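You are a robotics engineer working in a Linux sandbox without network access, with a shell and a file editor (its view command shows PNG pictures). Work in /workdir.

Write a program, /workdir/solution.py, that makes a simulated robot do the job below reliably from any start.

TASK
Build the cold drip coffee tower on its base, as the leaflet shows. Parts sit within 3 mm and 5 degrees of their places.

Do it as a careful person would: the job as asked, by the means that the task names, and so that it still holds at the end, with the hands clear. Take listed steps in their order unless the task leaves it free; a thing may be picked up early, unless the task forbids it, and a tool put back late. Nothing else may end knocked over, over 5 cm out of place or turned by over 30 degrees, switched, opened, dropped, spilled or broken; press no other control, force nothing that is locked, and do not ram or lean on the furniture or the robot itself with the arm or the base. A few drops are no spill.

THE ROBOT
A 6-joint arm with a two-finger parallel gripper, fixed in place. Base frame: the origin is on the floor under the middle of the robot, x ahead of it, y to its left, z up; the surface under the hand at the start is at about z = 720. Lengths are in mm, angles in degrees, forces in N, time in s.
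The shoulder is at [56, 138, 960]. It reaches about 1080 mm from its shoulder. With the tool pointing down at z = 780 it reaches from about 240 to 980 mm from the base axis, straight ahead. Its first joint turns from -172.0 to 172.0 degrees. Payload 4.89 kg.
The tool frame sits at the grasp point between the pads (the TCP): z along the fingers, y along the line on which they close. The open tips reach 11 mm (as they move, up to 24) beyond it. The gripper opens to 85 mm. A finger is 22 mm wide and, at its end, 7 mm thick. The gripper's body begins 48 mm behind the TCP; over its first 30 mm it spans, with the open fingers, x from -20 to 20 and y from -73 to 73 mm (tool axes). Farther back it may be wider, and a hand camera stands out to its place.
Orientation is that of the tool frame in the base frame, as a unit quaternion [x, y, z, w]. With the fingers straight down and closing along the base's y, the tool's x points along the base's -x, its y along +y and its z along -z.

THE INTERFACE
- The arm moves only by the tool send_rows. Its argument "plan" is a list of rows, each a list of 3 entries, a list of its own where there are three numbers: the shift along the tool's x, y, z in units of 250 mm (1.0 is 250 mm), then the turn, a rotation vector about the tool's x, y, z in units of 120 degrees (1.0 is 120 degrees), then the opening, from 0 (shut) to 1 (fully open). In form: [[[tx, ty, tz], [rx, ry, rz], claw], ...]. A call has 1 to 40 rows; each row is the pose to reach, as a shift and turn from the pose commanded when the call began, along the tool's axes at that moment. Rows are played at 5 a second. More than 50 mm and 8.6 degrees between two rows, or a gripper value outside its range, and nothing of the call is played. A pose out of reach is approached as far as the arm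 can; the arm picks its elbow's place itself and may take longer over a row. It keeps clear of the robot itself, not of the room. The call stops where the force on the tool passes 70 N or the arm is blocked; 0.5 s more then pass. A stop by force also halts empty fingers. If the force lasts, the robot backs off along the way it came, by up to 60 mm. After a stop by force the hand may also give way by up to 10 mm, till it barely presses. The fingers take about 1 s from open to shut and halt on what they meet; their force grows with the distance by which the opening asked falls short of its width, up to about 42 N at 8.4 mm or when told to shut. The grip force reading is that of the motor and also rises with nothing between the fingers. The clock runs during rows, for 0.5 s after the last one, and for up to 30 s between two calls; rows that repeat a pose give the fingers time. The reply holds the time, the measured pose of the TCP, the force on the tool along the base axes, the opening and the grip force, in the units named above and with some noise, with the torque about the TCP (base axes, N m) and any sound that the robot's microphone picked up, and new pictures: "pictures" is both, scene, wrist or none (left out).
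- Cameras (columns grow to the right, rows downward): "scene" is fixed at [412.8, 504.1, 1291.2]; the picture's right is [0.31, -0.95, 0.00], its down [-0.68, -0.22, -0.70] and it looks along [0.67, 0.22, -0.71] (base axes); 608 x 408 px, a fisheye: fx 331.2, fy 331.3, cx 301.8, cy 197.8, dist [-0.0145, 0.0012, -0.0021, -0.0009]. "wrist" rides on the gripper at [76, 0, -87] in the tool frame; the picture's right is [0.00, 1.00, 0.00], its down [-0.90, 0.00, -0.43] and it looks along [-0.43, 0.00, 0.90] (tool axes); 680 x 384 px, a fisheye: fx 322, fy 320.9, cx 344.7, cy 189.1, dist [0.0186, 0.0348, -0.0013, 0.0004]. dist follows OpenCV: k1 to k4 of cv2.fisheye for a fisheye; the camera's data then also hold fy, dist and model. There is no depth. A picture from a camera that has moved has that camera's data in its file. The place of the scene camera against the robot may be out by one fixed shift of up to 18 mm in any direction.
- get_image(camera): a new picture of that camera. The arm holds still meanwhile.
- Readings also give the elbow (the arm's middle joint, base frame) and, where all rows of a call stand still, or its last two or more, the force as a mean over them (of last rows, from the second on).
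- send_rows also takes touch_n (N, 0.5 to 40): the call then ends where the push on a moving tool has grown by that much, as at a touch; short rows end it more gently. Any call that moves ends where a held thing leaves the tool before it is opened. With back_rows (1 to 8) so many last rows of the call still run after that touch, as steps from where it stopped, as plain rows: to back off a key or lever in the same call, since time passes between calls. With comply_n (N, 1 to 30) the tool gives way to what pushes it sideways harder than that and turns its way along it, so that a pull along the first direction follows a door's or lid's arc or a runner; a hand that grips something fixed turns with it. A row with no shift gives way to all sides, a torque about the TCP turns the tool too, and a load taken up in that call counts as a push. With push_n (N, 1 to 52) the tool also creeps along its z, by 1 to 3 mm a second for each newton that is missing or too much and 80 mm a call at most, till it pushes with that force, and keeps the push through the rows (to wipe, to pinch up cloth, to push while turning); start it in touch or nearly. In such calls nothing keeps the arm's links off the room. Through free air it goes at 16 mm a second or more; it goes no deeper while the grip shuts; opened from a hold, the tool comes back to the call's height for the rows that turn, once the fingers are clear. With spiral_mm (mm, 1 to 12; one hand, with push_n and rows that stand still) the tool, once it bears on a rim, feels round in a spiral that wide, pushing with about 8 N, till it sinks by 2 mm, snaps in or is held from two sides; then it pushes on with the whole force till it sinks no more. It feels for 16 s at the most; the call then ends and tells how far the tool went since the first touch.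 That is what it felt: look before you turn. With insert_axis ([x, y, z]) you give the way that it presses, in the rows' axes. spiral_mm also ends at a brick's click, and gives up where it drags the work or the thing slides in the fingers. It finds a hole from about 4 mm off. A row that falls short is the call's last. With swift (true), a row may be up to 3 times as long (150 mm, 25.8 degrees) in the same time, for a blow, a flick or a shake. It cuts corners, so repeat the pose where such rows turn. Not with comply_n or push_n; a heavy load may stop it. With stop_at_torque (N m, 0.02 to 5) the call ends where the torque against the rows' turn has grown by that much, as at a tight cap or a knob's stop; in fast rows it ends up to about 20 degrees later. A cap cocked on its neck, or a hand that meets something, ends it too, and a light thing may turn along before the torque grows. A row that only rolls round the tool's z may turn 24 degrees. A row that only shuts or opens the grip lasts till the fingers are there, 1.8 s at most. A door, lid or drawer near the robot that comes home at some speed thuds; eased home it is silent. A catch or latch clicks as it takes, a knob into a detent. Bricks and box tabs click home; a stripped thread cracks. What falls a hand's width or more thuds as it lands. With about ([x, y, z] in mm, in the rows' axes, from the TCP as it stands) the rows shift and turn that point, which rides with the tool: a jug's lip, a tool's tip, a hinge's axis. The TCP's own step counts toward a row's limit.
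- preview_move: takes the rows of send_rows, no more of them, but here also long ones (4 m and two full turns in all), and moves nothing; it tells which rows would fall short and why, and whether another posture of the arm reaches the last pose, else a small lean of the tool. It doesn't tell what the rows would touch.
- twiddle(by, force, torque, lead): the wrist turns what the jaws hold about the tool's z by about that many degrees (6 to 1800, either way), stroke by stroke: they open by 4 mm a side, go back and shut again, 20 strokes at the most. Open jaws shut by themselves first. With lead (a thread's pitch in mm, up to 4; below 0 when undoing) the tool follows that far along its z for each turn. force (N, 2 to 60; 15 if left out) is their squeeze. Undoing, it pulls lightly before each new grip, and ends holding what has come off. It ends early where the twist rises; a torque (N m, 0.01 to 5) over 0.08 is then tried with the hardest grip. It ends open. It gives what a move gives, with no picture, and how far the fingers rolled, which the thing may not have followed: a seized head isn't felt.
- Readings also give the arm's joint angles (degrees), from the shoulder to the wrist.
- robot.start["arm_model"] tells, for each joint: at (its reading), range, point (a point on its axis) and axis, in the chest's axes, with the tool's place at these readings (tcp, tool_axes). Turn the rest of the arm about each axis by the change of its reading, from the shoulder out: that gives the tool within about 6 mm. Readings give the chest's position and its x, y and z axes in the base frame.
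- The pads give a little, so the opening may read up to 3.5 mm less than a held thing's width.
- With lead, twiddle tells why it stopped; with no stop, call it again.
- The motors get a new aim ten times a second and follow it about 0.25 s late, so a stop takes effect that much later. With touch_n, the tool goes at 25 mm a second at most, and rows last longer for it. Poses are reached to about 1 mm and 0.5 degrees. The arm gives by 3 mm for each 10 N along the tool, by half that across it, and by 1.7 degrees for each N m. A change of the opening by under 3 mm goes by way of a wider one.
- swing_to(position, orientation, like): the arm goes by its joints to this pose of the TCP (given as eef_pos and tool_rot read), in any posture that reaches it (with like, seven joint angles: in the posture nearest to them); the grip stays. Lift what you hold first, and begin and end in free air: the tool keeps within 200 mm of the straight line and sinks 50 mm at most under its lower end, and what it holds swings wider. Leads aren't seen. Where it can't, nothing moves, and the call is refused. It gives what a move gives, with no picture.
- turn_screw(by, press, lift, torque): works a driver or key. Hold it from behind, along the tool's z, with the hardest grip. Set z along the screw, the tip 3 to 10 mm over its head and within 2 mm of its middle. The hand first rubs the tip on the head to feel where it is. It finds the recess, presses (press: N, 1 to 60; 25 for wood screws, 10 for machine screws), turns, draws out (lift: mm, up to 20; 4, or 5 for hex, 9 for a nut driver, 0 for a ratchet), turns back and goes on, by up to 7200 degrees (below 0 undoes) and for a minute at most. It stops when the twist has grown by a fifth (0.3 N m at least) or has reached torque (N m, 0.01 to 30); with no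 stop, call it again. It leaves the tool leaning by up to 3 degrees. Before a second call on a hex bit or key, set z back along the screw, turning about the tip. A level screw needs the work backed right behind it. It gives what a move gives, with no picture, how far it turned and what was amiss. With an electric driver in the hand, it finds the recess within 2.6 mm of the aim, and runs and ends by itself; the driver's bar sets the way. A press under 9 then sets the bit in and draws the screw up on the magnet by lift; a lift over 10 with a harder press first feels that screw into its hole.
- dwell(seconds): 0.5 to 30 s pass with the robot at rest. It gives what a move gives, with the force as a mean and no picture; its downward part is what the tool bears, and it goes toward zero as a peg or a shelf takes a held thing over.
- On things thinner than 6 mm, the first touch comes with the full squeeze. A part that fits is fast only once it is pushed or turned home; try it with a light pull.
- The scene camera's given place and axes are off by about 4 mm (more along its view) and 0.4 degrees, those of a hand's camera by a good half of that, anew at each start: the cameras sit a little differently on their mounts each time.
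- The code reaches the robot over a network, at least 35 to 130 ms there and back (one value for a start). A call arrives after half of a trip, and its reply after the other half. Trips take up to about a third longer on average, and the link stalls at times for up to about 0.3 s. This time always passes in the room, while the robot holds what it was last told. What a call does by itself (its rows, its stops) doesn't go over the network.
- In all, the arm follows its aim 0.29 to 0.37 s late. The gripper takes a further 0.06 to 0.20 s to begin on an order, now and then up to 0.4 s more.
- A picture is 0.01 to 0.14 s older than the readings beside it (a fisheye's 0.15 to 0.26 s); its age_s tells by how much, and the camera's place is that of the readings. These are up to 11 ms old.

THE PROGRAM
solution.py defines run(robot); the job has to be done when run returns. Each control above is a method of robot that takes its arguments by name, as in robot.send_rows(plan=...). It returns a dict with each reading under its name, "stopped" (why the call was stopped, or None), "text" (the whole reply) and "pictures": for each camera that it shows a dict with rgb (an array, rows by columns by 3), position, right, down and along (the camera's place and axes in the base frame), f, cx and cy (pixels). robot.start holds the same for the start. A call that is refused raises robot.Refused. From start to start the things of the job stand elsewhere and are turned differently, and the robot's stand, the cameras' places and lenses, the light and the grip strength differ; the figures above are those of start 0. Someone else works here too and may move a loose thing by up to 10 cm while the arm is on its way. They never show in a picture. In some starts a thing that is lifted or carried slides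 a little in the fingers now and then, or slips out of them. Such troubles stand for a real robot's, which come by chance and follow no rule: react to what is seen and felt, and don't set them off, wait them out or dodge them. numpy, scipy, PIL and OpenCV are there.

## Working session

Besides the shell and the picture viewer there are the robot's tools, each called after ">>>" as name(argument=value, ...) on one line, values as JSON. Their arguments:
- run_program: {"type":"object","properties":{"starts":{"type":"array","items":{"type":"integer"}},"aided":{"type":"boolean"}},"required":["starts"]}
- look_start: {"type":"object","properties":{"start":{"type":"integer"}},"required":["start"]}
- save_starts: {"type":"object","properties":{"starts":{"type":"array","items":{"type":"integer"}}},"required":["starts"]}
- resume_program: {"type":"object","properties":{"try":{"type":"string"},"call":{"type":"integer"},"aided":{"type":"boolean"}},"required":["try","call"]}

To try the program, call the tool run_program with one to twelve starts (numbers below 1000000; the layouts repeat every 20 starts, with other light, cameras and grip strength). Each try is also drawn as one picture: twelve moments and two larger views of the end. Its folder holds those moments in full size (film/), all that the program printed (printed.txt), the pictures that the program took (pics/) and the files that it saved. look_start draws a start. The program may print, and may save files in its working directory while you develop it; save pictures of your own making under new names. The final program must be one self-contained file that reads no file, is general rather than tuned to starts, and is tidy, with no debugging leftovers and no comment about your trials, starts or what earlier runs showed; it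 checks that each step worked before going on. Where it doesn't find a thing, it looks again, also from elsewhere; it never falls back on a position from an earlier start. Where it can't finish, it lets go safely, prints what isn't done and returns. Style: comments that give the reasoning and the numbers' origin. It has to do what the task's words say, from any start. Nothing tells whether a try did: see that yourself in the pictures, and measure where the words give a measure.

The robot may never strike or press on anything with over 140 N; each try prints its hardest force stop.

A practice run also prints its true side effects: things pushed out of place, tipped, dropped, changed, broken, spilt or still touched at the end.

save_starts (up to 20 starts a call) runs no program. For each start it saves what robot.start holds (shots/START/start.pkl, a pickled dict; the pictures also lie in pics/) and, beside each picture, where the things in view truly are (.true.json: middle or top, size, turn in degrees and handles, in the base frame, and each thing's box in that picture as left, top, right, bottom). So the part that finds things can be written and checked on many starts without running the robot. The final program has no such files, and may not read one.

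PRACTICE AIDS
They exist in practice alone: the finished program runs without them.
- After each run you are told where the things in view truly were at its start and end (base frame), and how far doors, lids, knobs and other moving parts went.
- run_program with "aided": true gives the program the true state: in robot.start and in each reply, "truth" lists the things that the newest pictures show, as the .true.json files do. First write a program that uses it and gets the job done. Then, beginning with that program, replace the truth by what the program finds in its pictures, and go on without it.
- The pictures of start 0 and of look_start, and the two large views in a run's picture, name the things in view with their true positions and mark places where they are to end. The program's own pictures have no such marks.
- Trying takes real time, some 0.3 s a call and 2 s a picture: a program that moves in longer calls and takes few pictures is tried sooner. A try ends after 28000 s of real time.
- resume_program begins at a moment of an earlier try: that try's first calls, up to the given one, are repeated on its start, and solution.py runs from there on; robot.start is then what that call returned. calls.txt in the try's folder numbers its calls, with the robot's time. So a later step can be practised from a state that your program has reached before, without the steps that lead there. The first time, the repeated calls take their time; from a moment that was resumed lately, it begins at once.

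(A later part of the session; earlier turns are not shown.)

>>> run_program(starts=[68,69,70,71,72,73,74,75], aided=true)

```text
start 68: the program ran to its end; ended at 1120 s after 534 calls; force stops 0; side effects: none; picture: runs/014_start68/film.png
truly, at the start (base frame, mm): tower base middle [420.0, 309.0, 737.0], turned -51.0 degrees; pale post middle [227.0, 390.0, 786.0], turned -29.0 degrees; pale post middle [298.0, 410.0, 786.0], turned -29.0 degrees; pale post middle [278.0, 481.0, 786.0], turned -29.0 degrees; pale post middle [349.0, 501.0, 786.0], turned -29.0 degrees; holed deck middle [511.0, 451.0, 737.0], turned -45.0 degrees; dark post middle [272.0, 365.0, 786.0], turned -29.0 degrees; dark post middle [252.0, 436.0, 786.0], turned -29.0 degrees; dark post middle [323.0, 455.0, 786.0], turned -29.0 degrees; dark post middle [303.0, 526.0, 786.0], turned -29.0 degrees; holed deck middle [621.0, 341.0, 737.0], turned -45.0 degrees; catch glass middle [530.0, 215.0, 753.0], turned 77.0 degrees; cork ring middle [651.0, 168.0, 727.0], turned -98.0 degrees; coffee chamber middle [319.0, 146.0, 758.0], turned 116.0 degrees; drip spreader middle [253.0, 263.0, 740.0], turned 147.0 degrees; water reservoir middle [490.0, 102.0, 757.0], turned -120.0 degrees
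truly, at the end (base frame, mm): tower base middle [420.0, 309.0, 737.0], turned -51.0 degrees; pale post middle [420.0, 245.0, 797.0], turned -45.0 degrees; pale post middle [357.0, 323.0, 797.0], turned -15.0 degrees; pale post middle [482.0, 296.0, 797.0], turned -30.0 degrees; holed deck middle [420.0, 310.0, 834.0], turned 129.0 degrees; dark post middle [419.0, 374.0, 895.0], turned -45.0 degrees; dark post middle [420.0, 244.0, 895.0], turned -61.0 degrees; dark post middle [482.0, 295.0, 895.0], turned -59.0 degrees; dark post middle [357.0, 323.0, 895.0], turned -45.0 degrees; holed deck middle [420.0, 309.0, 944.0], turned -51.0 degrees; catch glass middle [421.0, 308.0, 767.0], turned 92.0 degrees; cork ring middle [420.0, 309.0, 801.0], turned -69.0 degrees; coffee chamber middle [420.0, 310.0, 863.0], turned -124.0 degrees; drip spreader middle [419.0, 309.0, 894.0], turned 147.0 degrees; water reservoir middle [421.0, 309.0, 974.0], turned -90.0 degrees; drip valve middle [420.0, 309.0, 966.0], turned 109.0 degrees
The tower is built.

start 69: the program ran to its end; ended at 1254 s after 638 calls; force stops 0; side effects: none; picture: runs/014_start69/film.png
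truly, at the start (base frame, mm): tower base middle [577.0, 294.0, 737.0], turned 43.0 degrees; pale post middle [339.0, 460.0, 786.0], turned -42.0 degrees; pale post middle [412.0, 464.0, 786.0], turned -42.0 degrees; pale post middle [408.0, 537.0, 786.0], turned -42.0 degrees; pale post middle [482.0, 541.0, 786.0], turned -42.0 degrees; holed deck middle [617.0, 486.0, 737.0], turned -45.0 degrees; dark post middle [377.0, 425.0, 786.0], turned -42.0 degrees; dark post middle [373.0, 499.0, 786.0], turned -42.0 degrees; dark post middle [447.0, 502.0, 786.0], turned -42.0 degrees; dark post middle [443.0, 576.0, 786.0], turned -42.0 degrees; holed deck middle [727.0, 376.0, 737.0], turned -45.0 degrees; catch glass middle [595.0, 47.0, 753.0], turned -17.0 degrees; cork ring middle [710.0, 113.0, 727.0], turned -25.0 degrees; coffee chamber middle [411.0, 212.0, 758.0], turned 87.0 degrees; drip spreader middle [423.0, 362.0, 740.0], turned 170.0 degrees; water reservoir middle [683.0, 218.0, 757.0], turned 53.0 degrees
truly, at the end (base frame, mm): tower base middle [577.0, 294.0, 737.0], turned 43.0 degrees; pale post middle [641.0, 299.0, 797.0], turned -29.0 degrees; pale post middle [513.0, 290.0, 797.0], turned -31.0 degrees; pale post middle [567.0, 231.0, 797.0], turned -45.0 degrees; holed deck middle [576.0, 294.0, 834.0], turned -137.0 degrees; dark post middle [641.0, 299.0, 895.0], turned -60.0 degrees; dark post middle [567.0, 231.0, 895.0], turned -74.0 degrees; dark post middle [586.0, 358.0, 896.0], turned -63.0 degrees; dark post middle [513.0, 290.0, 895.0], turned -75.0 degrees; holed deck middle [578.0, 294.0, 944.0], turned 43.0 degrees; catch glass middle [577.0, 293.0, 767.0], turned 13.0 degrees; cork ring middle [576.0, 293.0, 801.0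], turned 4.0 degrees; coffee chamber middle [577.0, 294.0, 863.0], turned 87.0 degrees; drip spreader middle [578.0, 294.0, 894.0], turned 169.0 degrees; water reservoir middle [578.0, 294.0, 974.0], turned -22.0 degrees; drip valve middle [577.0, 294.0, 966.0], turned 115.0 degrees
drip spreader: it slipped out of the fingers; trying again
deck: it slipped out of the fingers; trying again
The tower is built.

start 70: the program ran to its end; ended at 1035 s after 513 calls; force stops 0; side effects: none; picture: runs/014_start70/film.png
truly, at the start (base frame, mm): tower base middle [464.0, 304.0, 737.0], turned -45.0 degrees; pale post middle [247.0, 475.0, 786.0], turned -45.0 degrees; pale post middle [320.0, 475.0, 786.0], turned -45.0 degrees; pale post middle [320.0, 548.0, 786.0], turned -45.0 degrees; pale post middle [394.0, 548.0, 786.0], turned -45.0 degrees; holed deck middle [590.0, 422.0, 737.0], turned -45.0 degrees; dark post middle [283.0, 438.0, 786.0], turned -45.0 degrees; dark post middle [283.0, 511.0, 786.0], turned -45.0 degrees; dark post middle [357.0, 511.0, 786.0], turned -45.0 degrees; dark post middle [357.0, 585.0, 786.0], turned -45.0 degrees; holed deck middle [700.0, 312.0, 737.0], turned -45.0 degrees; catch glass middle [600.0, 251.0, 753.0], turned 95.0 degrees; cork ring middle [584.0, 41.0, 727.0], turned 36.0 degrees; coffee chamber middle [282.0, 294.0, 758.0], turned 23.0 degrees; drip spreader middle [395.0, 457.0, 740.0], turned -147.0 degrees; water reservoir middle [448.0, 103.0, 757.0], turned 123.0 degrees
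truly, at the end (base frame, mm): tower base middle [464.0, 304.0, 737.0], turned -45.0 degrees; pale post middle [456.0, 367.0, 797.0], turned -92.0 degrees; pale post middle [400.0, 310.0, 797.0], turned -105.0 degrees; holed deck middle [464.0, 304.0, 834.0], turned -45.0 degrees; dark post middle [471.0, 241.0, 895.0], turned -75.0 degrees; dark post middle [399.0, 311.0, 895.0], turned -72.0 degrees; dark post middle [528.0, 297.0, 895.0], turned -75.0 degrees; dark post middle [457.0, 368.0, 895.0], turned -73.0 degrees; holed deck middle [464.0, 304.0, 944.0], turned -45.0 degrees; catch glass middle [464.0, 304.0, 767.0], turned 94.0 degrees; coffee chamber middle [464.0, 304.0, 863.0], turned 8.0 degrees; drip spreader middle [463.0, 304.0, 894.0], turned 153.0 degrees; water reservoir middle [464.0, 304.0, 974.0], turned 138.0 degrees; drip valve middle [463.0, 304.0, 966.0], turned 102.0 degrees; walnut lid middle [464.0, 304.0, 1019.0], turned -120.0 degrees
The tower is built.

start 71: the program ran to its end; ended at 2042 s after 605 calls; force stops 0; side effects: none; picture: runs/014_start71/film.png
truly, at the start (base frame, mm): tower base middle [627.0, 356.0, 737.0], turned -40.0 degrees; pale post middle [377.0, 550.0, 786.0], turned -58.0 degrees; pale post middle [449.0, 533.0, 786.0], turned -58.0 degrees; pale post middle [466.0, 605.0, 786.0], turned -58.0 degrees; pale post middle [537.0, 588.0, 786.0], turned -58.0 degrees; holed deck middle [675.0, 543.0, 737.0], turned -41.0 degrees; dark post middle [404.0, 506.0, 786.0], turned -58.0 degrees; dark post middle [421.0, 578.0, 786.0], turned -58.0 degrees; dark post middle [493.0, 561.0, 786.0], turned -58.0 degrees; dark post middle [510.0, 632.0, 786.0], turned -58.0 degrees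; holed deck middle [793.0, 441.0, 737.0], turned -41.0 degrees; catch glass middle [694.0, 118.0, 753.0], turned -165.0 degrees; cork ring middle [477.0, 279.0, 727.0], turned -39.0 degrees; coffee chamber middle [376.0, 387.0, 758.0], turned -72.0 degrees; drip spreader middle [490.0, 411.0, 740.0], turned -28.0 degrees; water reservoir middle [540.0, 137.0, 757.0], turned 163.0 degrees
truly, at the end (base frame, mm): tower base middle [627.0, 356.0, 737.0], turned -40.0 degrees; pale post middle [639.0, 292.0, 797.0], turned -120.0 degrees; pale post middle [614.0, 418.0, 797.0], turned -105.0 degrees; pale post middle [562.0, 358.0, 797.0], turned -116.0 degrees; pale post middle [691.0, 353.0, 797.0], turned -120.0 degrees; holed deck middle [626.0, 355.0, 834.0], turned -41.0 degrees; dark post middle [639.0, 292.0, 896.0], turned -91.0 degrees; dark post middle [562.0, 358.0, 896.0], turned -75.0 degrees; dark post middle [691.0, 353.0, 896.0], turned -90.0 degrees; dark post middle [614.0, 419.0, 895.0], turned -71.0 degrees; holed deck middle [626.0, 355.0, 944.0], turned -40.0 degrees; coffee chamber middle [627.0, 354.0, 863.0], turned -86.0 degrees; drip spreader middle [627.0, 354.0, 894.0], turned -43.0 degrees; water reservoir middle [546.0, 106.0, 758.0], turned 178.0 degrees; drip valve middle [572.0, 693.0, 737.0], turned 128.0 degrees; walnut lid middle [839.0, 314.0, 734.0], turned 151.0 degrees
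reservoir: it slipped out of the fingers; trying again
reservoir: the hand has no room to take it there; trying again
reservoir: the fingers did not close on it; trying again
reservoir: it is not seen clearly; trying again
reservoir: the hand has no room to take it there; trying again
reservoir: it is not seen clearly; trying again
Stopped: the reservoir could not be fitted. Not fitted: reservoir, valve, lid.

start 72: the program ran to its end; ended at 1073 s after 545 calls; force stops 0; side effects: none; picture: runs/014_start72/film.png
truly, at the start (base frame, mm): tower base middle [518.0, 76.0, 737.0], turned 47.0 degrees; pale post middle [442.0, 387.0, 786.0], turned -57.0 degrees; pale post middle [514.0, 372.0, 786.0], turned -57.0 degrees; pale post middle [529.0, 444.0, 786.0], turned -57.0 degrees; pale post middle [601.0, 430.0, 786.0], turned -57.0 degrees; holed deck middle [723.0, 380.0, 737.0], turned -45.0 degrees; dark post middle [471.0, 344.0, 786.0], turned -57.0 degrees; dark post middle [485.0, 416.0, 786.0], turned -57.0 degrees; dark post middle [557.0, 401.0, 786.0], turned -57.0 degrees; dark post middle [572.0, 473.0, 786.0], turned -57.0 degrees; holed deck middle [833.0, 270.0, 737.0], turned -45.0 degrees; catch glass middle [742.0, 111.0, 753.0], turned 1.0 degrees; cork ring middle [722.0, -65.0, 727.0], turned -29.0 degrees; coffee chamber middle [396.0, 228.0, 758.0], turned 112.0 degrees; drip spreader middle [561.0, 245.0, 740.0], turned -60.0 degrees; water reservoir middle [678.0, 204.0, 757.0], turned -58.0 degrees
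truly, at the end (base frame, mm): tower base middle [518.0, 76.0, 737.0], turned 47.0 degrees; pale post middle [455.0, 68.0, 797.0], turned -60.0 degrees; pale post middle [582.0, 85.0, 797.0], turned -45.0 degrees; pale post middle [513.0, 13.0, 797.0], turned -60.0 degrees; holed deck middle [518.0, 76.0, 944.0], turned -133.0 degrees; dark post middle [523.0, 141.0, 895.0], turned -78.0 degrees; dark post middle [512.0, 13.0, 895.0], turned -105.0 degrees; dark post middle [455.0, 67.0, 895.0], turned -115.0 degrees; dark post middle [582.0, 85.0, 895.0], turned -90.0 degrees; holed deck middle [519.0, 76.0, 834.0], turned -133.0 degrees; catch glass middle [519.0, 77.0, 767.0], turned 7.0 degrees; coffee chamber middle [519.0, 76.0, 863.0], turned 97.0 degrees; drip spreader middle [518.0, 76.0, 894.0], turned -75.0 degrees; water reservoir middle [517.0, 76.0, 974.0], turned -57.0 degrees; drip valve middle [517.0, 76.0, 966.0], turned 79.0 degrees; walnut lid middle [518.0, 76.0, 1019.0], turned 177.0 degrees
The tower is built.

start 73: the program ran to its end; ended at 1022 s after 527 calls; force stops 1, the hardest at 70 N; side effects: none; picture: runs/014_start73/film.png
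truly, at the start (base frame, mm): tower base middle [489.0, 274.0, 737.0], turned -47.0 degrees; pale post middle [185.0, 371.0, 786.0], turned -60.0 degrees; pale post middle [256.0, 352.0, 786.0], turned -60.0 degrees; pale post middle [275.0, 423.0, 786.0], turned -60.0 degrees; pale post middle [346.0, 404.0, 786.0], turned -60.0 degrees; holed deck middle [546.0, 416.0, 737.0], turned -45.0 degrees; dark post middle [211.0, 326.0, 786.0], turned -60.0 degrees; dark post middle [230.0, 397.0, 786.0], turned -60.0 degrees; dark post middle [301.0, 378.0, 786.0], turned -60.0 degrees; dark post middle [320.0, 449.0, 786.0], turned -60.0 degrees; holed deck middle [656.0, 305.0, 737.0], turned -45.0 degrees; catch glass middle [483.0, 76.0, 753.0], turned 164.0 degrees; cork ring middle [558.0, 29.0, 727.0], turned -136.0 degrees; coffee chamber middle [375.0, 220.0, 758.0], turned 126.0 degrees; drip spreader middle [424.0, 137.0, 740.0], turned 14.0 degrees; water reservoir middle [733.0, 208.0, 757.0], turned -158.0 degrees
truly, at the end (base frame, mm): tower base middle [489.0, 274.0, 737.0], turned -47.0 degrees; pale post middle [425.0, 283.0, 797.0], turned -120.0 degrees; pale post middle [484.0, 338.0, 797.0], turned -105.0 degrees; holed deck middle [488.0, 274.0, 834.0], turned -47.0 degrees; dark post middle [494.0, 210.0, 895.0], turned -88.0 degrees; dark post middle [425.0, 283.0, 895.0], turned -90.0 degrees; dark post middle [484.0, 337.0, 895.0], turned -75.0 degrees; dark post middle [552.0, 264.0, 895.0], turned -90.0 degrees; holed deck middle [488.0, 273.0, 944.0], turned -47.0 degrees; water reservoir middle [488.0, 273.0, 974.0], turned -143.0 degrees; walnut lid middle [488.0, 272.0, 1019.0], turned -165.0 degrees; shelf rest middle [601.0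, 361.0, 726.0], turned -45.0 degrees; tower leaflet middle [712.0, 488.0, 853.0], turned -45.0 degrees
The tower is built.

start 74: the program ran to its end; ended at 1709 s after 535 calls; force stops 0; side effects: none; picture: runs/014_start74/film.png
truly, at the start (base frame, mm): tower base middle [685.0, 314.0, 737.0], turned 9.0 degrees; pale post middle [478.0, 492.0, 786.0], turned -42.0 degrees; pale post middle [552.0, 496.0, 786.0], turned -42.0 degrees; pale post middle [548.0, 570.0, 786.0], turned -42.0 degrees; pale post middle [621.0, 574.0, 786.0], turned -42.0 degrees; holed deck middle [723.0, 522.0, 737.0], turned -45.0 degrees; dark post middle [517.0, 457.0, 786.0], turned -42.0 degrees; dark post middle [513.0, 531.0, 786.0], turned -42.0 degrees; dark post middle [586.0, 535.0, 786.0], turned -42.0 degrees; dark post middle [582.0, 608.0, 786.0], turned -42.0 degrees; holed deck middle [833.0, 412.0, 737.0], turned -45.0 degrees; catch glass middle [896.0, 256.0, 753.0], turned 170.0 degrees; cork ring middle [628.0, 50.0, 727.0], turned -60.0 degrees; coffee chamber middle [406.0, 407.0, 758.0], turned -57.0 degrees; drip spreader middle [482.0, 351.0, 740.0], turned -166.0 degrees; water reservoir middle [793.0, 208.0, 757.0], turned 115.0 degrees
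truly, at the end (base frame, mm): tower base middle [685.0, 314.0, 737.0], turned 9.0 degrees; pale post middle [740.0, 282.0, 797.0], turned -30.0 degrees; pale post middle [629.0, 346.0, 797.0], turned -30.0 degrees; pale post middle [641.0, 267.0, 797.0], turned -30.0 degrees; pale post middle [728.0, 362.0, 797.0], turned -30.0 degrees; holed deck middle [684.0, 314.0, 834.0], turned -171.0 degrees; dark post middle [641.0, 267.0, 896.0], turned -60.0 degrees; dark post middle [740.0, 282.0, 896.0], turned -62.0 degrees; dark post middle [728.0, 362.0, 895.0], turned -60.0 degrees; dark post middle [629.0, 346.0, 896.0], turned -60.0 degrees; holed deck middle [685.0, 314.0, 944.0], turned -171.0 degrees; catch glass middle [686.0, 315.0, 767.0], turned 170.0 degrees; coffee chamber middle [684.0, 314.0, 863.0], turned -72.0 degrees; drip spreader middle [684.0, 314.0, 894.0], turned 179.0 degrees; water reservoir middle [910.0, 269.0, 751.0], turned -7.0 degrees; drip valve middle [462.0, 587.0, 729.0], turned 104.0 degrees
reservoir: it slipped out of the fingers; trying again
reservoir: it is not where it was; trying again
reservoir: it is not where it was; trying again
reservoir: it is not where it was; trying again
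reservoir: it is not where it was; trying again
reservoir: it is not where it was; trying again
Stopped: the reservoir could not be fitted. Not fitted: reservoir, valve, lid.

start 75: the program ran to its end; ended at 1369 s after 476 calls; force stops 0; side effects: none; picture: runs/014_start75/film.png
truly, at the start (base frame, mm): tower base middle [764.0, 273.0, 737.0], turned 147.0 degrees; pale post middle [514.0, 453.0, 786.0], turned -47.0 degrees; pale post middle [587.0, 451.0, 786.0], turned -47.0 degrees; pale post middle [590.0, 524.0, 786.0], turned -47.0 degrees; pale post middle [663.0, 522.0, 786.0], turned -47.0 degrees; holed deck middle [793.0, 451.0, 737.0], turned -45.0 degrees; dark post middle [549.0, 415.0, 786.0], turned -47.0 degrees; dark post middle [552.0, 489.0, 786.0], turned -47.0 degrees; dark post middle [625.0, 486.0, 786.0], turned -47.0 degrees; dark post middle [628.0, 560.0, 786.0], turned -47.0 degrees; holed deck middle [904.0, 341.0, 737.0], turned -45.0 degrees; catch glass middle [566.0, 254.0, 753.0], turned -154.0 degrees; cork ring middle [803.0, 46.0, 727.0], turned -173.0 degrees; coffee chamber middle [462.0, 314.0, 758.0], turned -69.0 degrees; drip spreader middle [658.0, 396.0, 740.0], turned -89.0 degrees; water reservoir middle [673.0, 112.0, 757.0], turned -147.0 degrees
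truly, at the end (base frame, mm): dark post middle [549.0, 415.0, 786.0], turned -47.0 degrees; dark post middle [552.0, 489.0, 786.0], turned -47.0 degrees; dark post middle [828.0, 279.0, 895.0], turned -62.0 degrees; dark post middle [628.0, 559.0, 786.0], turned -49.0 degrees; holed deck middle [763.0, 272.0, 834.0], turned -33.0 degrees; coffee chamber middle [764.0, 273.0, 863.0], turned -86.0 degrees; drip spreader middle [763.0, 272.0, 894.0], turned -104.0 degrees; drip valve middle [640.0, 638.0, 731.0], turned -144.0 degrees; walnut lid middle [896.0, 127.0, 734.0], turned -139.0 degrees; marble syrup caddy middle [325.0, 742.0, 737.0], turned -45.0 degrees; screw collar middle [499.0, 661.0, 729.0], turned -45.0 degrees; screw collar middle [438.0, 601.0, 729.0], turned -45.0 degrees; yellow neck ring middle [304.0, 608.0, 724.0], turned -45.0 degrees; brown neck ring middle [247.0, 665.0, 724.0], turned -45.0 degrees; screw collar middle [378.0, 541.0, 729.0], turned -45.0 degrees; pump head middle [553.0, 610.0, 732.0], turned -45.0 degrees
dark post: it slipped out of the fingers; trying again
dark post: it is not where it was; trying again
dark post: it is not where it was; trying again
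dark post: it is not where it was; trying again
dark post: it is not where it was; trying again
dark post: it is not where it was; trying again
Stopped: the dark post could not be fitted. Not fitted: dark post, dark post, dark post, upper deck, reservoir, valve, lid.
```

```bash
cd /workdir && cat lg.sh; grep -n "reservoir" runs/014_start71/log.txt | head -5; awk '/take reservoir/{f=1} f' runs/014_start71/log.txt | cut -c1-200 | head -80
```

```text
#!/bin/sh
# lg.sh run_dir [pattern]
grep -E "${2:-.}" runs/$1/log.txt | sed -E 's/ +/ /g; s/\[ /[/g; s/ \]/]/g; s/([0-9])\.([] ,])/\1\2/g; s/-0([] ,])/0\1/g; s/ tilt 0$//' | cut -c1-${3:-170}
11:[56 v16] found reservoir 0.68 [539.4 136.6] ERR [-0.6 -0.4  0. ] tilt 0
198:[405 v102] STEP 14 reservoir t 802.40
199:[405 v102] take reservoir [539.4 136.6 720. ] yaw,pitch [0. 0.] open 78 room 38.38
200:[408 v103] spot reservoir 0.67 [539.6 136.4 720. ] tilt 0.00 ERR [-0.4 -0.6  0. ] tilt 0
201:[410 v104]  fit reservoir 1 0.69 moved [0.  0.2 0. ] [0. 0. 0.] ERR [-0.4 -0.3  0. ] tilt 0
[405 v102] take reservoir [539.4 136.6 720. ] yaw,pitch [0. 0.] open 78 room 38.38
[408 v103] spot reservoir 0.67 [539.6 136.4 720. ] tilt 0.00 ERR [-0.4 -0.6  0. ] tilt 0
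[410 v104]  fit reservoir 1 0.69 moved [0.  0.2 0. ] [0. 0. 0.] ERR [-0.4 -0.3  0. ] tilt 0
[410 v104]  fit reservoir 2 0.69 moved [-0.  -0.1  0. ] [0. 0. 0.] ERR [-0.4 -0.4  0. ] tilt 0
[413 v104] grip 61.60 24.50 miss [ 0.4 -0.5  0.2] F [0.2, 0.4, -1.2]
[414 v104] STOP stopped in row 7: the held thing left the tool; the commanded pose is now the measured one
[414 v104] PRINT reservoir: it slipped out of the fingers; trying again
[414 v104] SETBACK reservoir it slipped out of the fingers
[468 v121] spot reservoir 0.46 [778.5 493.2 764.1] tilt 100.58 ERR [208.7 359.8  -0.7] tilt 41
[468 v121] take reservoir [778.5 493.2 764.1] yaw,pitch [-131.    0.] open 78 room 4.08
[472 v122] spot reservoir 0.42 [819.9 413.5 748.8] tilt 81.71 ERR [299.6 333.5  -3.9] tilt 41
[472 v122] PRINT reservoir: the hand has no room to take it there; trying again
[472 v122] SETBACK reservoir the hand has no room to take it there
[485 v126] spot reservoir 0.46 [705.8 518.4 748.4] tilt 80.28 ERR [184.8 438.9  -3.4] tilt 41
[485 v126] take reservoir [705.8 518.4 748.4] yaw,pitch [46.6  0. ] open 78 room 20.89
[488 v127] spot reservoir 0.50 [684.  536.7 748.1] tilt 79.53 ERR [162.  458.   -3.2] tilt 41
[488 v127] take reservoir [684.  536.7 748.1] yaw,pitch [48.7  0. ] open 78 room 20.64
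[491 v128] spot reservoir 0.49 [680.6 540.6 747.8] tilt 78.62 ERR [159.  461.5  -2.9] tilt 41
[493 v129]   follow reservoir k0.30 m0.44 [-1.5 -2.7  0.   0.  -0.8  0.8] kept [ 0.3  0.5 -0.   0.   0.3 -0.5]
[493 v129]  fit reservoir 1 0.44 moved [ 0.9 -3.3 -0.2] [ 0.6 -0.5  0.8] ERR [159.5 458.4  -2.6] tilt 41
[493 v129]  fit reservoir 2 0.45 moved [ 0.3  0.2 -0. ] [ 0.1 -0.1  0.1] ERR [159.7 458.6  -2.6] tilt 41
[496 v129] grip 0.10 19.90 miss [-0.5 -0.4 -0.2] F [0.4, 0.1, -0.2]
[498 v129] PRINT reservoir: the fingers did not close on it; trying again
[498 v129] SETBACK reservoir the fingers did not close on it
[511 v133] spot reservoir 0.43 [749.2 607.8 764.5] tilt 100.98 ERR [177.9 475.8  -0.5] tilt 41
[511 v133] take reservoir [749.2 607.8 764.5] yaw,pitch [45.7  0. ] open 78 room 10.09
[514 v134] spot reservoir 0.48 [781.5 506.8 761.3] tilt 91.44 ERR [211.3 372.9   2.4] tilt 41
[514 v134] take reservoir [781.5 506.8 761.3] yaw,pitch [-130.9    0. ] open 78 room 9.13
[518 v135] spot reservoir 0.69 [754.7 615.8 749.2] tilt 83.19 ERR [184.8 482.   -4.4] tilt 41
[518 v135] take reservoir [754.7 615.8 749.2] yaw,pitch [-130.8    0. ] open 78 room 5.17
[522 v136] spot reservoir 0.51 [662.4 581.6 761.7] tilt 98.58 ERR [142.1 501.6  -1.8] tilt 41
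[522 v136] take reservoir [662.4 581.6 761.7] yaw,pitch [45.4  0. ] open 78 room 14.17
[526 v137] spot reservoir 0.47 [773.7 519.6 748.5] tilt 80.77 ERR [203.9 386.   -3.6] tilt 41
[526 v137] take reservoir [773.7 519.6 748.5] yaw,pitch [-130.8    0. ] open 78 room 6.36
[530 v138] spot reservoir 0.66 [777.3 597.1 748.7] tilt 81.48 ERR [207.4 463.4  -3.8] tilt 41
[530 v138] PRINT reservoir: it is not seen clearly; trying again
[530 v138] SETBACK reservoir it is not seen clearly
[549 v144] spot reservoir 0.46 [736.4 622.4 762.3] tilt 99.08 ERR [166.5 488.7  -1.5] tilt 41
[549 v144] take reservoir [736.4 622.4 762.3] yaw,pitch [-130.8    0. ] open 78 room 10.51
[553 v145] spot reservoir 0.48 [775.9 468.4 760. ] tilt 97.17 ERR [255.8 388.5  -2.6] tilt 41
[553 v145] PRINT reservoir: the hand has no room to take it there; trying again
[553 v145] SETBACK reservoir the hand has no room to take it there
[572 v151] spot reservoir 0.45 [741.3 617.1 763.4] tilt 100.06 ERR [171.5 483.5  -1. ] tilt 41
[572 v151] take reservoir [741.3 617.1 763.4] yaw,pitch [-130.8    0. ] open 78 room 10.68
[576 v152] spot reservoir 0.46 [661.8 583.6 762.2] tilt 99.03 ERR [140.5 504.6  -1.6] tilt 41
[576 v152] take reservoir [661.8 583.6 762.2] yaw,pitch [47.6  0. ] open 78 room 11.83
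[580 v153] spot reservoir 0.47 [774.3 519.1 748.5] tilt 80.57 ERR [204.4 385.5  -3.5] tilt 41
[580 v153] take reservoir [774.3 519.1 748.5] yaw,pitch [-130.8    0. ] open 78 room 6.48
[584 v154] spot reservoir 0.58 [745.5 624.2 748.8] tilt 81.59 ERR [175.7 490.4  -3.8] tilt 41
[584 v154] take reservoir [745.5 624.2 748.8] yaw,pitch [-130.6    0. ] open 78 room 6.00
[587 v155] spot reservoir 0.53 [671.  573.6 762.2] tilt 98.97 ERR [150.6 493.6  -1.6] tilt 41
[587 v155] take reservoir [671.  573.6 762.2] yaw,pitch [45.5  0. ] open 78 room 13.91
[591 v156] spot reservoir 0.45 [750.4 539.4 748.7] tilt 81.33 ERR [180.4 405.8  -3.7] tilt 41
[591 v156] PRINT reservoir: it is not seen clearly; trying again
[591 v156] SETBACK reservoir it is not seen clearly
[604 v160] spot reservoir 0.49 [733.7 533.8 763.4] tilt 100.01 ERR [163.8 400.2  -1. ] tilt 41
[604 v160] PRINT Stopped: the reservoir could not be fitted. Not fitted: reservoir, valve, lid.
[605 v160] END cpu 1237.85
```

View /workdir/runs/014_start71/film.png

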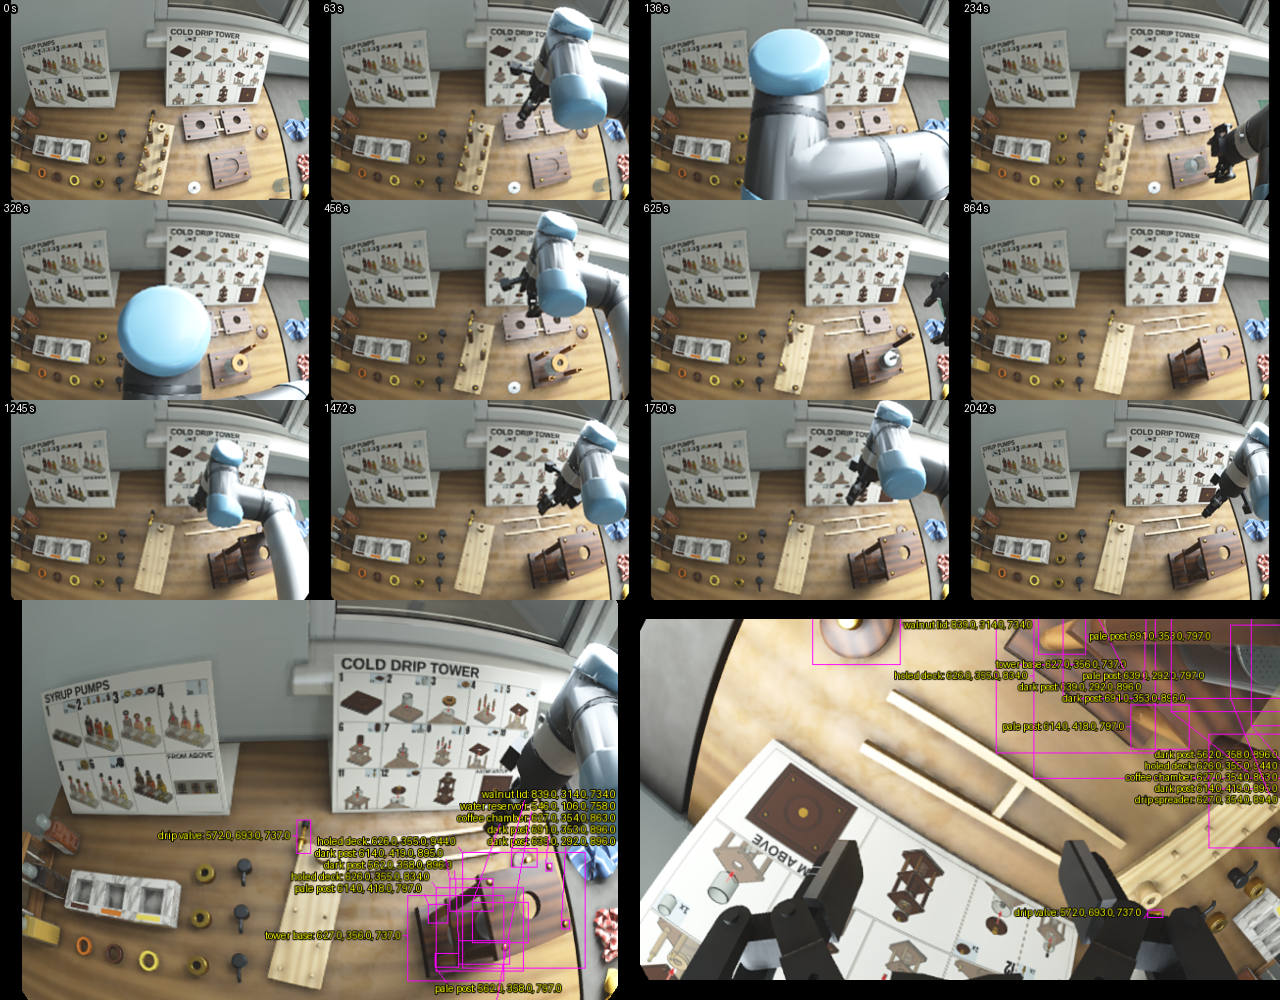

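```bash
cd /workdir && cat t16.py; cat src/z_dev.py; python3 t16.py runs/014_start71 104 105 106 107
```

```text
from dv import *
import lib
d=sys.argv[1]; cam=camera(d); ims=[]
for n in map(int,sys.argv[2:]):
    r=reply(d,n); im=r['pictures']['wrist']['rgb'].copy(); ims.append(label(im,str(n)))
sheet(ims,2)


# ---- development only
import pickle, time, traceback
np.set_printoptions(suppress=True, precision=1, linewidth=250)
STATE = {'n': 0, 'calls': 0, 'robot': None, 't': 0, 'truth': []}
def fmt(a):
    if isinstance(a, (float, np.floating)): return f'{a:.2f}'
    return str(a)
def note(*a):
    with open('log.txt', 'a') as f: f.write(f"[{STATE['calls']} v{STATE['n']}] " + ' '.join(map(fmt, a)) + '\n')
def ypr(tool):
    yaw = heading(tool[:3, 1]) - 90
    return np.array([wrap(yaw), rotvec(down(yaw).T @ tool[:3, :3])[1]])
def delta(a, b, frame):
    m = inverse(frame) @ b @ inverse(a) @ frame
    return np.r_[m[:3, 3], rotvec(m)]
def true_of(self, thing, place):
    key = {'base': 'tower base', 'deck': 'holed deck', 'reservoir': 'water reservoir', 'valve': 'drip valve', 'lid': 'walnut lid', 'rack': 'peg board'}.get(thing.shape.name, thing.shape.name)
    c = apply(place, thing.shape.middle())
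    T = [t for t in STATE['truth'] if t['name'] == key]
    if not T: return ''
    t = min(T, key=lambda t: np.linalg.norm(c - t['centre']))
    return f"ERR {c - t['centre']} tilt {t['tilt']}"
def keep(view, thing, place, tag):
    with open('fits.pkl', 'ab') as f: pickle.dump((view.n, thing.shape.name, place, tag), f)
def note_follow(views, thing, place, frame, fits, kept, moved):
    STATE['follow'] = f"k{kept:.2f} m{moved:.2f}" + (f" {delta(place, fits[1], frame)}" if moved > kept + 0.04 else '')
    if moved > kept + 0.04: note('  follow', thing.shape.name, STATE['follow'], 'kept', delta(place, fits[0], frame))
def note_fit(self, views, thing, place, score):
    note(' fit', thing.shape.name, len(views), score, 'moved', place[:3, 3] - thing.pose[:3, 3], rotvec(place @ inverse(thing.pose)), true_of(self, thing, place))
    keep(views[-1], thing, place, 'fit')
def save_view(self, view, reply):
    STATE['n'] += 1; view.n = STATE['n']
    if reply.get('truth') is not None: STATE['truth'] = reply['truth']
    r = dict(reply); p = dict(r['pictures']['wrist']); p['rgb'] = cv2.imencode('.png', p['rgb'])[1]; r['pictures'] = {'wrist': p}
    r['error'] = self.camera.error; r['things'] = [(t.shape.name, t.pose) for t in self.things()]; r['call'] = STATE['calls']
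    r['held'] = None if self.held is None else (self.held.shape.name, self.hold)
    pickle.dump(r, open(f"v{STATE['n']:03d}.pkl", 'wb'))
class Spy:
    def __init__(s, robot): s.r = robot; s.start = robot.start; s.Refused = robot.Refused
    def send_rows(s, **k):
        r = s.r.send_rows(**k); STATE['calls'] += 1
        if r['stopped'] and 'as much as was asked' not in r['stopped']: note('STOP', r['stopped'])
        if 'sound' in r['text'] or 'heard' in r['text'] or 'thud' in r['text'] or 'click' in r['text']: note('SOUND', [l for l in r['text'].split('\n') if 'sound' in l or 'heard' in l or 'thud' in l or 'click' in l])
        with open('moves.pkl', 'ab') as f: pickle.dump((k, {a: b for a, b in r.items() if a not in ('pictures', 'truth')}), f)
        return r
    def preview_move(s, **k):
        r = s.r.preview_move(**k); STATE['calls'] += 1
        if 'every row is in reach' not in r['text']: note('PREVIEW', r['text'][:300].replace('\n', ' | '))
        return r
    def __getattr__(s, n): return getattr(s.r, n)
SHAPES = {v.name: v for v in list(globals().values()) if isinstance(v, Shape)}
RESUME = None
#RESUME
real_fit = Builder.fit
def dev_fit(self, shape, seat):
    k = STATE['step'] = STATE.get('step', -1) + 1
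    if RESUME and k < RESUME['step']: return self.built[k + 1]
    st = dict(step=k, call=STATE['calls'], table=self.table, error=self.camera.error, aim=self.arm.aim, opening=self.arm.opening, start=STATE['start'],
              **{n: [(t.shape.name, t.pose) for t in getattr(self, n)] for n in ('fixtures', 'loose', 'built')})
    pickle.dump(st, open(f'state{k:02d}.pkl', 'wb')); note('STEP', k, shape.name, 't', self.arm.reply['t'])
    return real_fit(self, shape, seat)
Builder.fit = dev_fit
if RESUME:
    def dev_stock(self):
        self.table, self.arm.aim, self.arm.opening = RESUME['table'], RESUME['aim'], RESUME['opening']; self.camera.correct(RESUME['error'])
        for n in ('fixtures', 'loose', 'built'): setattr(self, n, [Thing(SHAPES[a], b) for a, b in RESUME[n]])
        self.base, self.socket, self.rack, self.rails = self.built[0], *self.fixtures[:3]
        STATE['calls'] = RESUME['call']
    Builder.take_stock = dev_stock
real_run = run
def print(*a): note('PRINT', *a); __import__('builtins').print(*a)
def run(robot):
    t0 = time.process_time(); spy = Spy(robot)
    if RESUME:
        st = dict(RESUME['start']); st['pictures'] = {'wrist': dict(st['pictures']['wrist'], rgb=np.zeros((384, 680, 3), np.uint8))}
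        real_init = Builder.__init__
        def dev_init(self, r):
            r.start = st; real_init(self, r); self.arm.reply = robot.start
        Builder.__init__ = dev_init
        STATE['start'] = RESUME['start']
    else:
        st = robot.start
        STATE['start'] = {k: st[k] for k in ('eef_pos', 'tool_rot', 'width', 'chest position', 'arm_model')}
        STATE['start']['pictures'] = {'wrist': {k: v for k, v in st['pictures']['wrist'].items() if k != 'rgb'}}
    try: real_run(spy)
    except Exception:
        note(traceback.format_exc()); print(traceback.format_exc()[-700:])
    note('END cpu', time.process_time() - t0)
```

View /workdir/v/a.png

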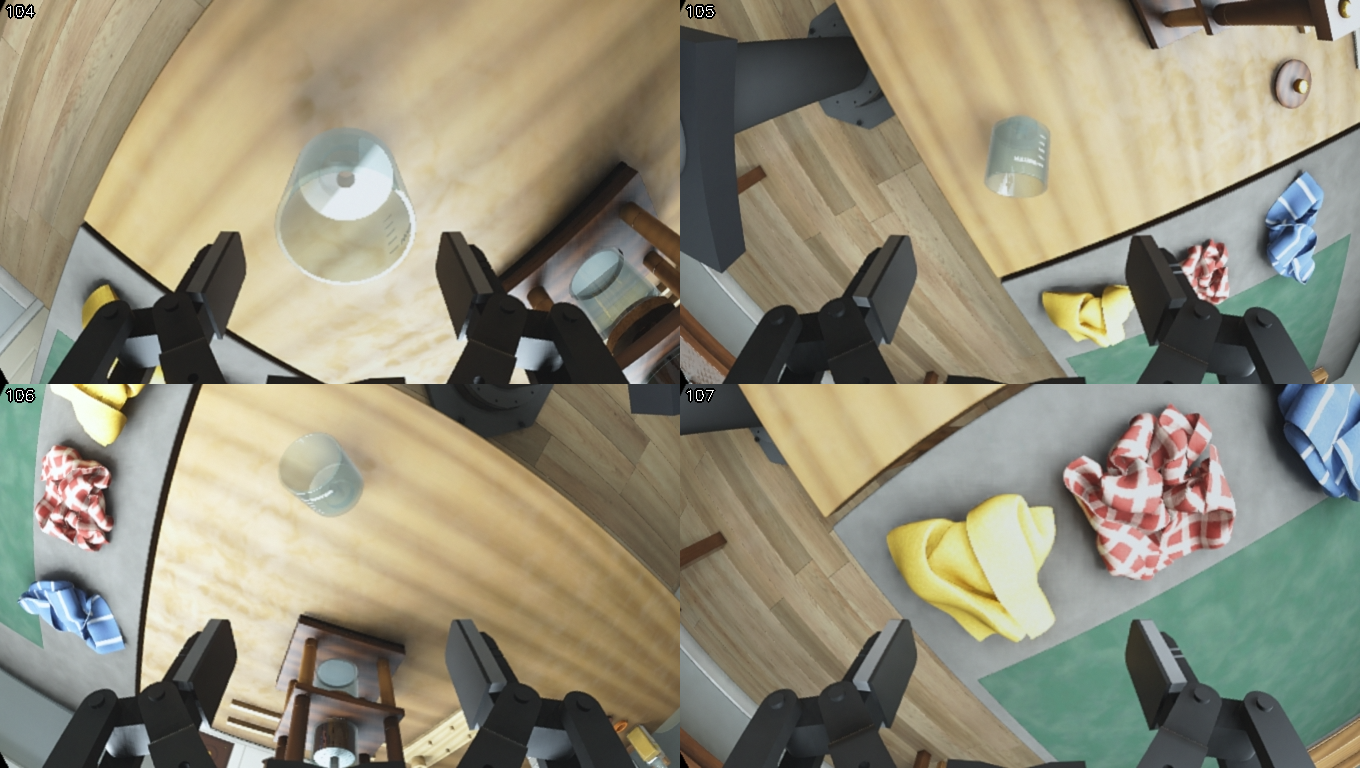

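```bash
cd /workdir && awk '/STEP 14/{f=1} f' runs/014_start74/log.txt | cut -c1-170 | head -40; echo; awk '/STEP 10/{f=1} f' runs/014_start75/log.txt | cut -c1-170 | head -50; echo; grep -B6 -A6 STOP runs/014_start73/log.txt | cut -c1-200;  grep -B3 -A8 SETBACK runs/014_start69/log.txt | cut -c1-200
```

```text
[402 v102] STEP 14 reservoir t 819.30
[402 v102] take reservoir [793.5 207.8 720. ] yaw,pitch [0. 0.] open 78 room 19.41
[405 v103] spot reservoir 0.73 [793.5 207.8 720. ] tilt 0.00 ERR [ 0.5 -0.2  0. ] tilt 0
[407 v104]  fit reservoir 1 0.73 moved [-0.3 -0.1  0. ] [0. 0. 0.] ERR [ 0.2 -0.3  0. ] tilt 0
[407 v104]  fit reservoir 2 0.74 moved [0.1 0.  0. ] [0. 0. 0.] ERR [ 0.3 -0.3  0. ] tilt 0
[410 v104] grip 62.00 42.70 miss [ 0.6 -0.1 -0.3] F [0.3, -1.0, 2.8]
[411 v104] put 44.81 [15.  0.]
[413 v104] STOP stopped in row 8: the held thing left the tool; the commanded pose is now the measured one
[413 v104] SOUND ['heard: thud']
[413 v104] PRINT reservoir: it slipped out of the fingers; trying again
[413 v104] SETBACK reservoir it slipped out of the fingers
[432 v110] spot reservoir 0.48 [752.8 414.6 748.7] tilt 81.25 ERR [-130.6  170.7    3.3] tilt 90
[432 v110] take reservoir [752.8 414.6 748.7] yaw,pitch [-136.6    0. ] open 78 room 7.35
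[436 v111] spot reservoir 0.44 [728.5 464.8 763.8] tilt 100.33 ERR [-155.1  220.9    6.1] tilt 90
[436 v111] take reservoir [728.5 464.8 763.8] yaw,pitch [43.5  0. ] open 78 room 4.03
[440 v112] PRINT reservoir: it is not where it was; trying again
[440 v112] SETBACK reservoir it is not where it was
[453 v116] spot reservoir 0.45 [821.8 468.2 763.2] tilt 99.83 ERR [-112.9  172.4    5.9] tilt 90
[453 v116] take reservoir [821.8 468.2 763.2] yaw,pitch [-132.6    0. ] open 78 room 3.44
[457 v117] PRINT reservoir: it is not where it was; trying again
[457 v117] SETBACK reservoir it is not where it was
[470 v121] spot reservoir 0.48 [718.4 459.3 748.2] tilt 79.88 ERR [-165.9  216.1    3.7] tilt 90
[470 v121] take reservoir [718.4 459.3 748.2] yaw,pitch [45.1  0. ] open 78 room 9.81
[473 v122] spot reservoir 0.42 [785.8 376.  748.5] tilt 80.78 ERR [-95.  129.    3.4] tilt 90
[473 v122] take reservoir [785.8 376.  748.5] yaw,pitch [-143.1    0. ] open 78 room 8.87
[477 v123] spot reservoir 0.44 [779.  412.2 764.7] tilt 101.14 ERR [-105.4  168.9    6.6] tilt 90
[477 v123] take reservoir [779.  412.2 764.7] yaw,pitch [45.1  0. ] open 78 room 4.47
[481 v124] PRINT reservoir: it is not where it was; trying again
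[481 v124] SETBACK reservoir it is not where it was
[495 v128] spot reservoir 0.46 [783.8 379.8 748.1] tilt 79.39 ERR [-100.2  136.1    3.9] tilt 90
[495 v128] take reservoir [783.8 379.8 748.1] yaw,pitch [-135.8    0. ] open 78 room 10.28
[499 v129] spot reservoir 0.47 [784.6 407.9 763.8] tilt 100.39 ERR [-100.6  165.6    6.2] tilt 90
[499 v129] take reservoir [784.6 407.9 763.8] yaw,pitch [47.2  0. ] open 78 room 4.86
[503 v130] PRINT reservoir: it is not where it was; trying again
[503 v130] SETBACK reservoir it is not where it was
[517 v134] spot reservoir 0.44 [822.7 466.9 763.7] tilt 100.31 ERR [-112.5  171.7    6.1] tilt 90
[517 v134] take reservoir [822.7 466.9 763.7] yaw,pitch [-133.9    0. ] open 78 room 3.61
[521 v135] PRINT reservoir: it is not where it was; trying again
[521 v135] SETBACK reservoir it is not where it was
[534 v139] spot reservoir 0.47 [712.6 464.5 748.3] tilt 79.95 ERR [-171.6  221.3    3.7] tilt 90

[306 v78] STEP 10 dark post t 628.80
[306 v78] take dark post [628.2 559.1 730. ] yaw,pitch [28.  0.] open 33 room 21.59
[309 v79]  fit dark post 1 0.77 moved [-0.   0.4  0. ] [-0. -0.  0.] ERR [ 0.1 -0.5  0.5] tilt 0
[311 v80]  fit dark post 1 0.77 moved [0.1 0.1 0. ] [-0.   0.1  0. ] ERR [ 0.2 -0.3  0.5] tilt 0
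[311 v80]  fit dark post 2 0.82 moved [-0. -0.  0.] [-0. -0. -0.] ERR [ 0.2 -0.4  0.5] tilt 0
[314 v80] grip 16.80 21.20 miss [-0.6 -0.  -0.1] F [0.3, 0.3, 0.5]
[315 v80] STOP stopped in row 7: the held thing left the tool; the commanded pose is now the measured one
[315 v80] PRINT dark post: it slipped out of the fingers; trying again
[315 v80] SETBACK dark post it slipped out of the fingers
[368 v97] spot dark post 0.44 [446.7 678.6 738.3] tilt 87.89 ERR [-146.3  228.4  -45.6] tilt 0
[368 v97] take dark post [446.7 678.6 738.3] yaw,pitch [136.5  45. ] open 33 room 20.72
[371 v98] spot dark post 0.61 [393.8 733.6 738.3] tilt 91.44 ERR [-198.   204.5  -49.1] tilt 0
[371 v98] take dark post [393.8 733.6 738.3] yaw,pitch [ 45.2 -45. ] open 33 room 15.03
[374 v99] PRINT dark post: it is not where it was; trying again
[374 v99] SETBACK dark post it is not where it was
[393 v105] spot dark post 0.47 [443.8 675.5 738.3] tilt 87.33 ERR [-149.3  225.2  -45.1] tilt 0
[393 v105] take dark post [443.8 675.5 738.3] yaw,pitch [136.7  45. ] open 33 room 20.41
[396 v106] spot dark post 0.61 [394.9 732.9 738.3] tilt 92.32 ERR [-197.5  204.5  -50. ] tilt 0
[396 v106] take dark post [394.9 732.9 738.3] yaw,pitch [ 44.4 -45. ] open 33 room 15.04
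[399 v107] PRINT dark post: it is not where it was; trying again
[399 v107] SETBACK dark post it is not where it was
[418 v113] spot dark post 0.46 [444.4 675.6 738.3] tilt 87.95 ERR [-148.9  225.1  -45.7] tilt 0
[418 v113] take dark post [444.4 675.6 738.3] yaw,pitch [137.  45.] open 33 room 20.76
[421 v114] spot dark post 0.62 [377.5 750.5 738.3] tilt 92.66 ERR [-213.9  221.1  -50.3] tilt 0
[421 v114] take dark post [377.5 750.5 738.3] yaw,pitch [ 45.7 -45. ] open 33 room 15.15
[424 v115] PRINT dark post: it is not where it was; trying again
[424 v115] SETBACK dark post it is not where it was
[437 v119] spot dark post 0.46 [444.1 675.5 738.3] tilt 87.31 ERR [-149.   225.1  -45.1] tilt 0
[437 v119] take dark post [444.1 675.5 738.3] yaw,pitch [136.8  45. ] open 33 room 20.40
[440 v120] spot dark post 0.62 [377.6 750.5 738.3] tilt 92.70 ERR [-213.9  221.2  -50.4] tilt 0
[440 v120] take dark post [377.6 750.5 738.3] yaw,pitch [ 45.5 -45. ] open 33 room 15.15
[443 v121] PRINT dark post: it is not where it was; trying again
[443 v121] SETBACK dark post it is not where it was
[456 v125] spot dark post 0.48 [444.1 675.1 738.3] tilt 88.16 ERR [-148.7  225.1  -45.9] tilt 0
[456 v125] take dark post [444.1 675.1 738.3] yaw,pitch [136.3  45. ] open 33 room 20.89
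[459 v126] spot dark post 0.62 [377.6 750.1 738.3] tilt 92.17 ERR [-214.   220.8  -49.8] tilt 0
[459 v126] take dark post [377.6 750.1 738.3] yaw,pitch [ 45.5 -45. ] open 33 room 15.10
[462 v127] PRINT dark post: it is not where it was; trying again
[462 v127] SETBACK dark post it is not where it was
[475 v131] spot dark post 0.47 [444.3 675.6 738.3] tilt 87.52 ERR [-148.8  225.3  -45.3] tilt 0
[475 v131] PRINT Stopped: the dark post could not be fitted. Not fitted: dark post, dark post, dark post, upper deck, reservoir, valve, lid.
[476 v131] END cpu 647.91

[442 v113]  fit valve 1 0.58 moved [ 0.2 -0.1  0. ] [-0.   0.   0.2] 
[442 v113]  fit valve 2 0.60 moved [-0.  0. -0.] [ 0. -0. -0.] 
[445 v113] grip 15.10 26.80 miss [-0.1  0.6 -0.4] F [0.3, 0.0, 0.2]
[446 v113] put 41.51 [80.6  0.3]
[449 v114]   follow valve k0.52 m0.62 [-0.3  0.4  1.4 -0.  -4.1  0. ] kept [ 0.5  0.3 -0.  -0.   0.8  0. ]
[449 v114] hold 0.62 [-0.3  0.4  1.4 -0.  -4.1  0. ] w 14.30 
[451 v114] STOP stopped in row 7: the force on the tool passed its limit at 70 N (the readings are from after the stop); the commanded pose is now the measured one
[451 v114] down 3 [0. 0.] short -0.19 at [ 0.8 -0.5] F [1.2, 1.0, 0.0] True
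[454 v114] take valve [245.1 186.4 731.1] yaw,pitch [80.6 45. ] open 30.50 room 23.78
[457 v115] spot valve 0.54 [246.  185.6 730.6] tilt 91.84 
[459 v116]  fit valve 1 0.61 moved [-0.3 -0.2  0.1] [-0.1  0.  -0.2] 
[459 v116]  fit valve 2 0.60 moved [0.1 0.1 0. ] [-0.1  0.   0.1] 
[462 v116] grip 14.80 26.70 miss [-0.8  0.2 -0.1] F [0.3, -0.2, 0.0]
[295 v68] grip 9.40 26.70 miss [-1.1  0.7  0.1] F [-1.2, 0.6, 0.8]
[296 v68] STOP stopped in row 7: the held thing left the tool; the commanded pose is now the measured one
[296 v68] PRINT drip spreader: it slipped out of the fingers; trying again
[296 v68] SETBACK drip spreader it slipped out of the fingers
[309 v72] spot drip spreader 0.80 [423.3 358.1 720. ] tilt 0.00 ERR [ 0.3  0.1 -0.4] tilt 0
[309 v72] take drip spreader [423.3 358.1 720. ] yaw,pitch [15.  0.] open 25.40 room 12.74
[312 v73] spot drip spreader 0.73 [423.6 358.2 720. ] tilt 0.00 ERR [ 0.6  0.2 -0.4] tilt 0
[314 v74]  fit drip spreader 1 0.83 moved [-0.1 -0.   0. ] [0. 0. 0.] ERR [ 0.5  0.2 -0.4] tilt 0
[314 v74]  fit drip spreader 2 0.83 moved [0.1 0.  0. ] [0. 0. 0.] ERR [ 0.5  0.2 -0.4] tilt 0
[317 v74] grip 10.00 27.10 miss [-1.  -0.4  0. ] F [-1.2, -0.6, -0.1]
[318 v74] put 57.15 [15.  0.]
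[321 v74] MISS 4.40
--
[456 v104] grip 38.20 25.90 miss [0.4 0.3 0.3] F [0.2, 0.1, 0.8]
[457 v104] STOP stopped in row 7: the held thing left the tool; the commanded pose is now the measured one
[457 v104] PRINT deck: it slipped out of the fingers; trying again
[457 v104] SETBACK deck it slipped out of the fingers
[471 v108] spot deck 0.88 [732.8 371.4 732. ] tilt 0.00 ERR [-0.2  0.4  0. ] tilt 0
[471 v108] take deck [732.8 371.4 732. ] yaw,pitch [-40.9   0. ] open 47 room 7.07
[474 v109] spot deck 0.83 [732.7 371.5 732. ] tilt 0.00 ERR [-0.3  0.5  0. ] tilt 0
[476 v110]  fit deck 1 0.85 moved [0.2 0.  0. ] [0. 0. 0.] ERR [-0.2  0.5  0. ] tilt 0
[476 v110]  fit deck 2 0.87 moved [-0.1  0.   0. ] [ 0.  0. -0.] ERR [-0.2  0.5  0. ] tilt 0
[479 v110] grip 38.40 26.80 miss [ 0.2 -0.3  0.8] F [0.6, 1.0, 0.2]
[480 v110] put 23.78 [42.9  0. ]
[483 v111] hold 0.72 [ 0.1 -0.3 -0.  -0.   0.1 -0.2] w 37.80 ERR [-0.3  0.1  0.5] tilt 0
```

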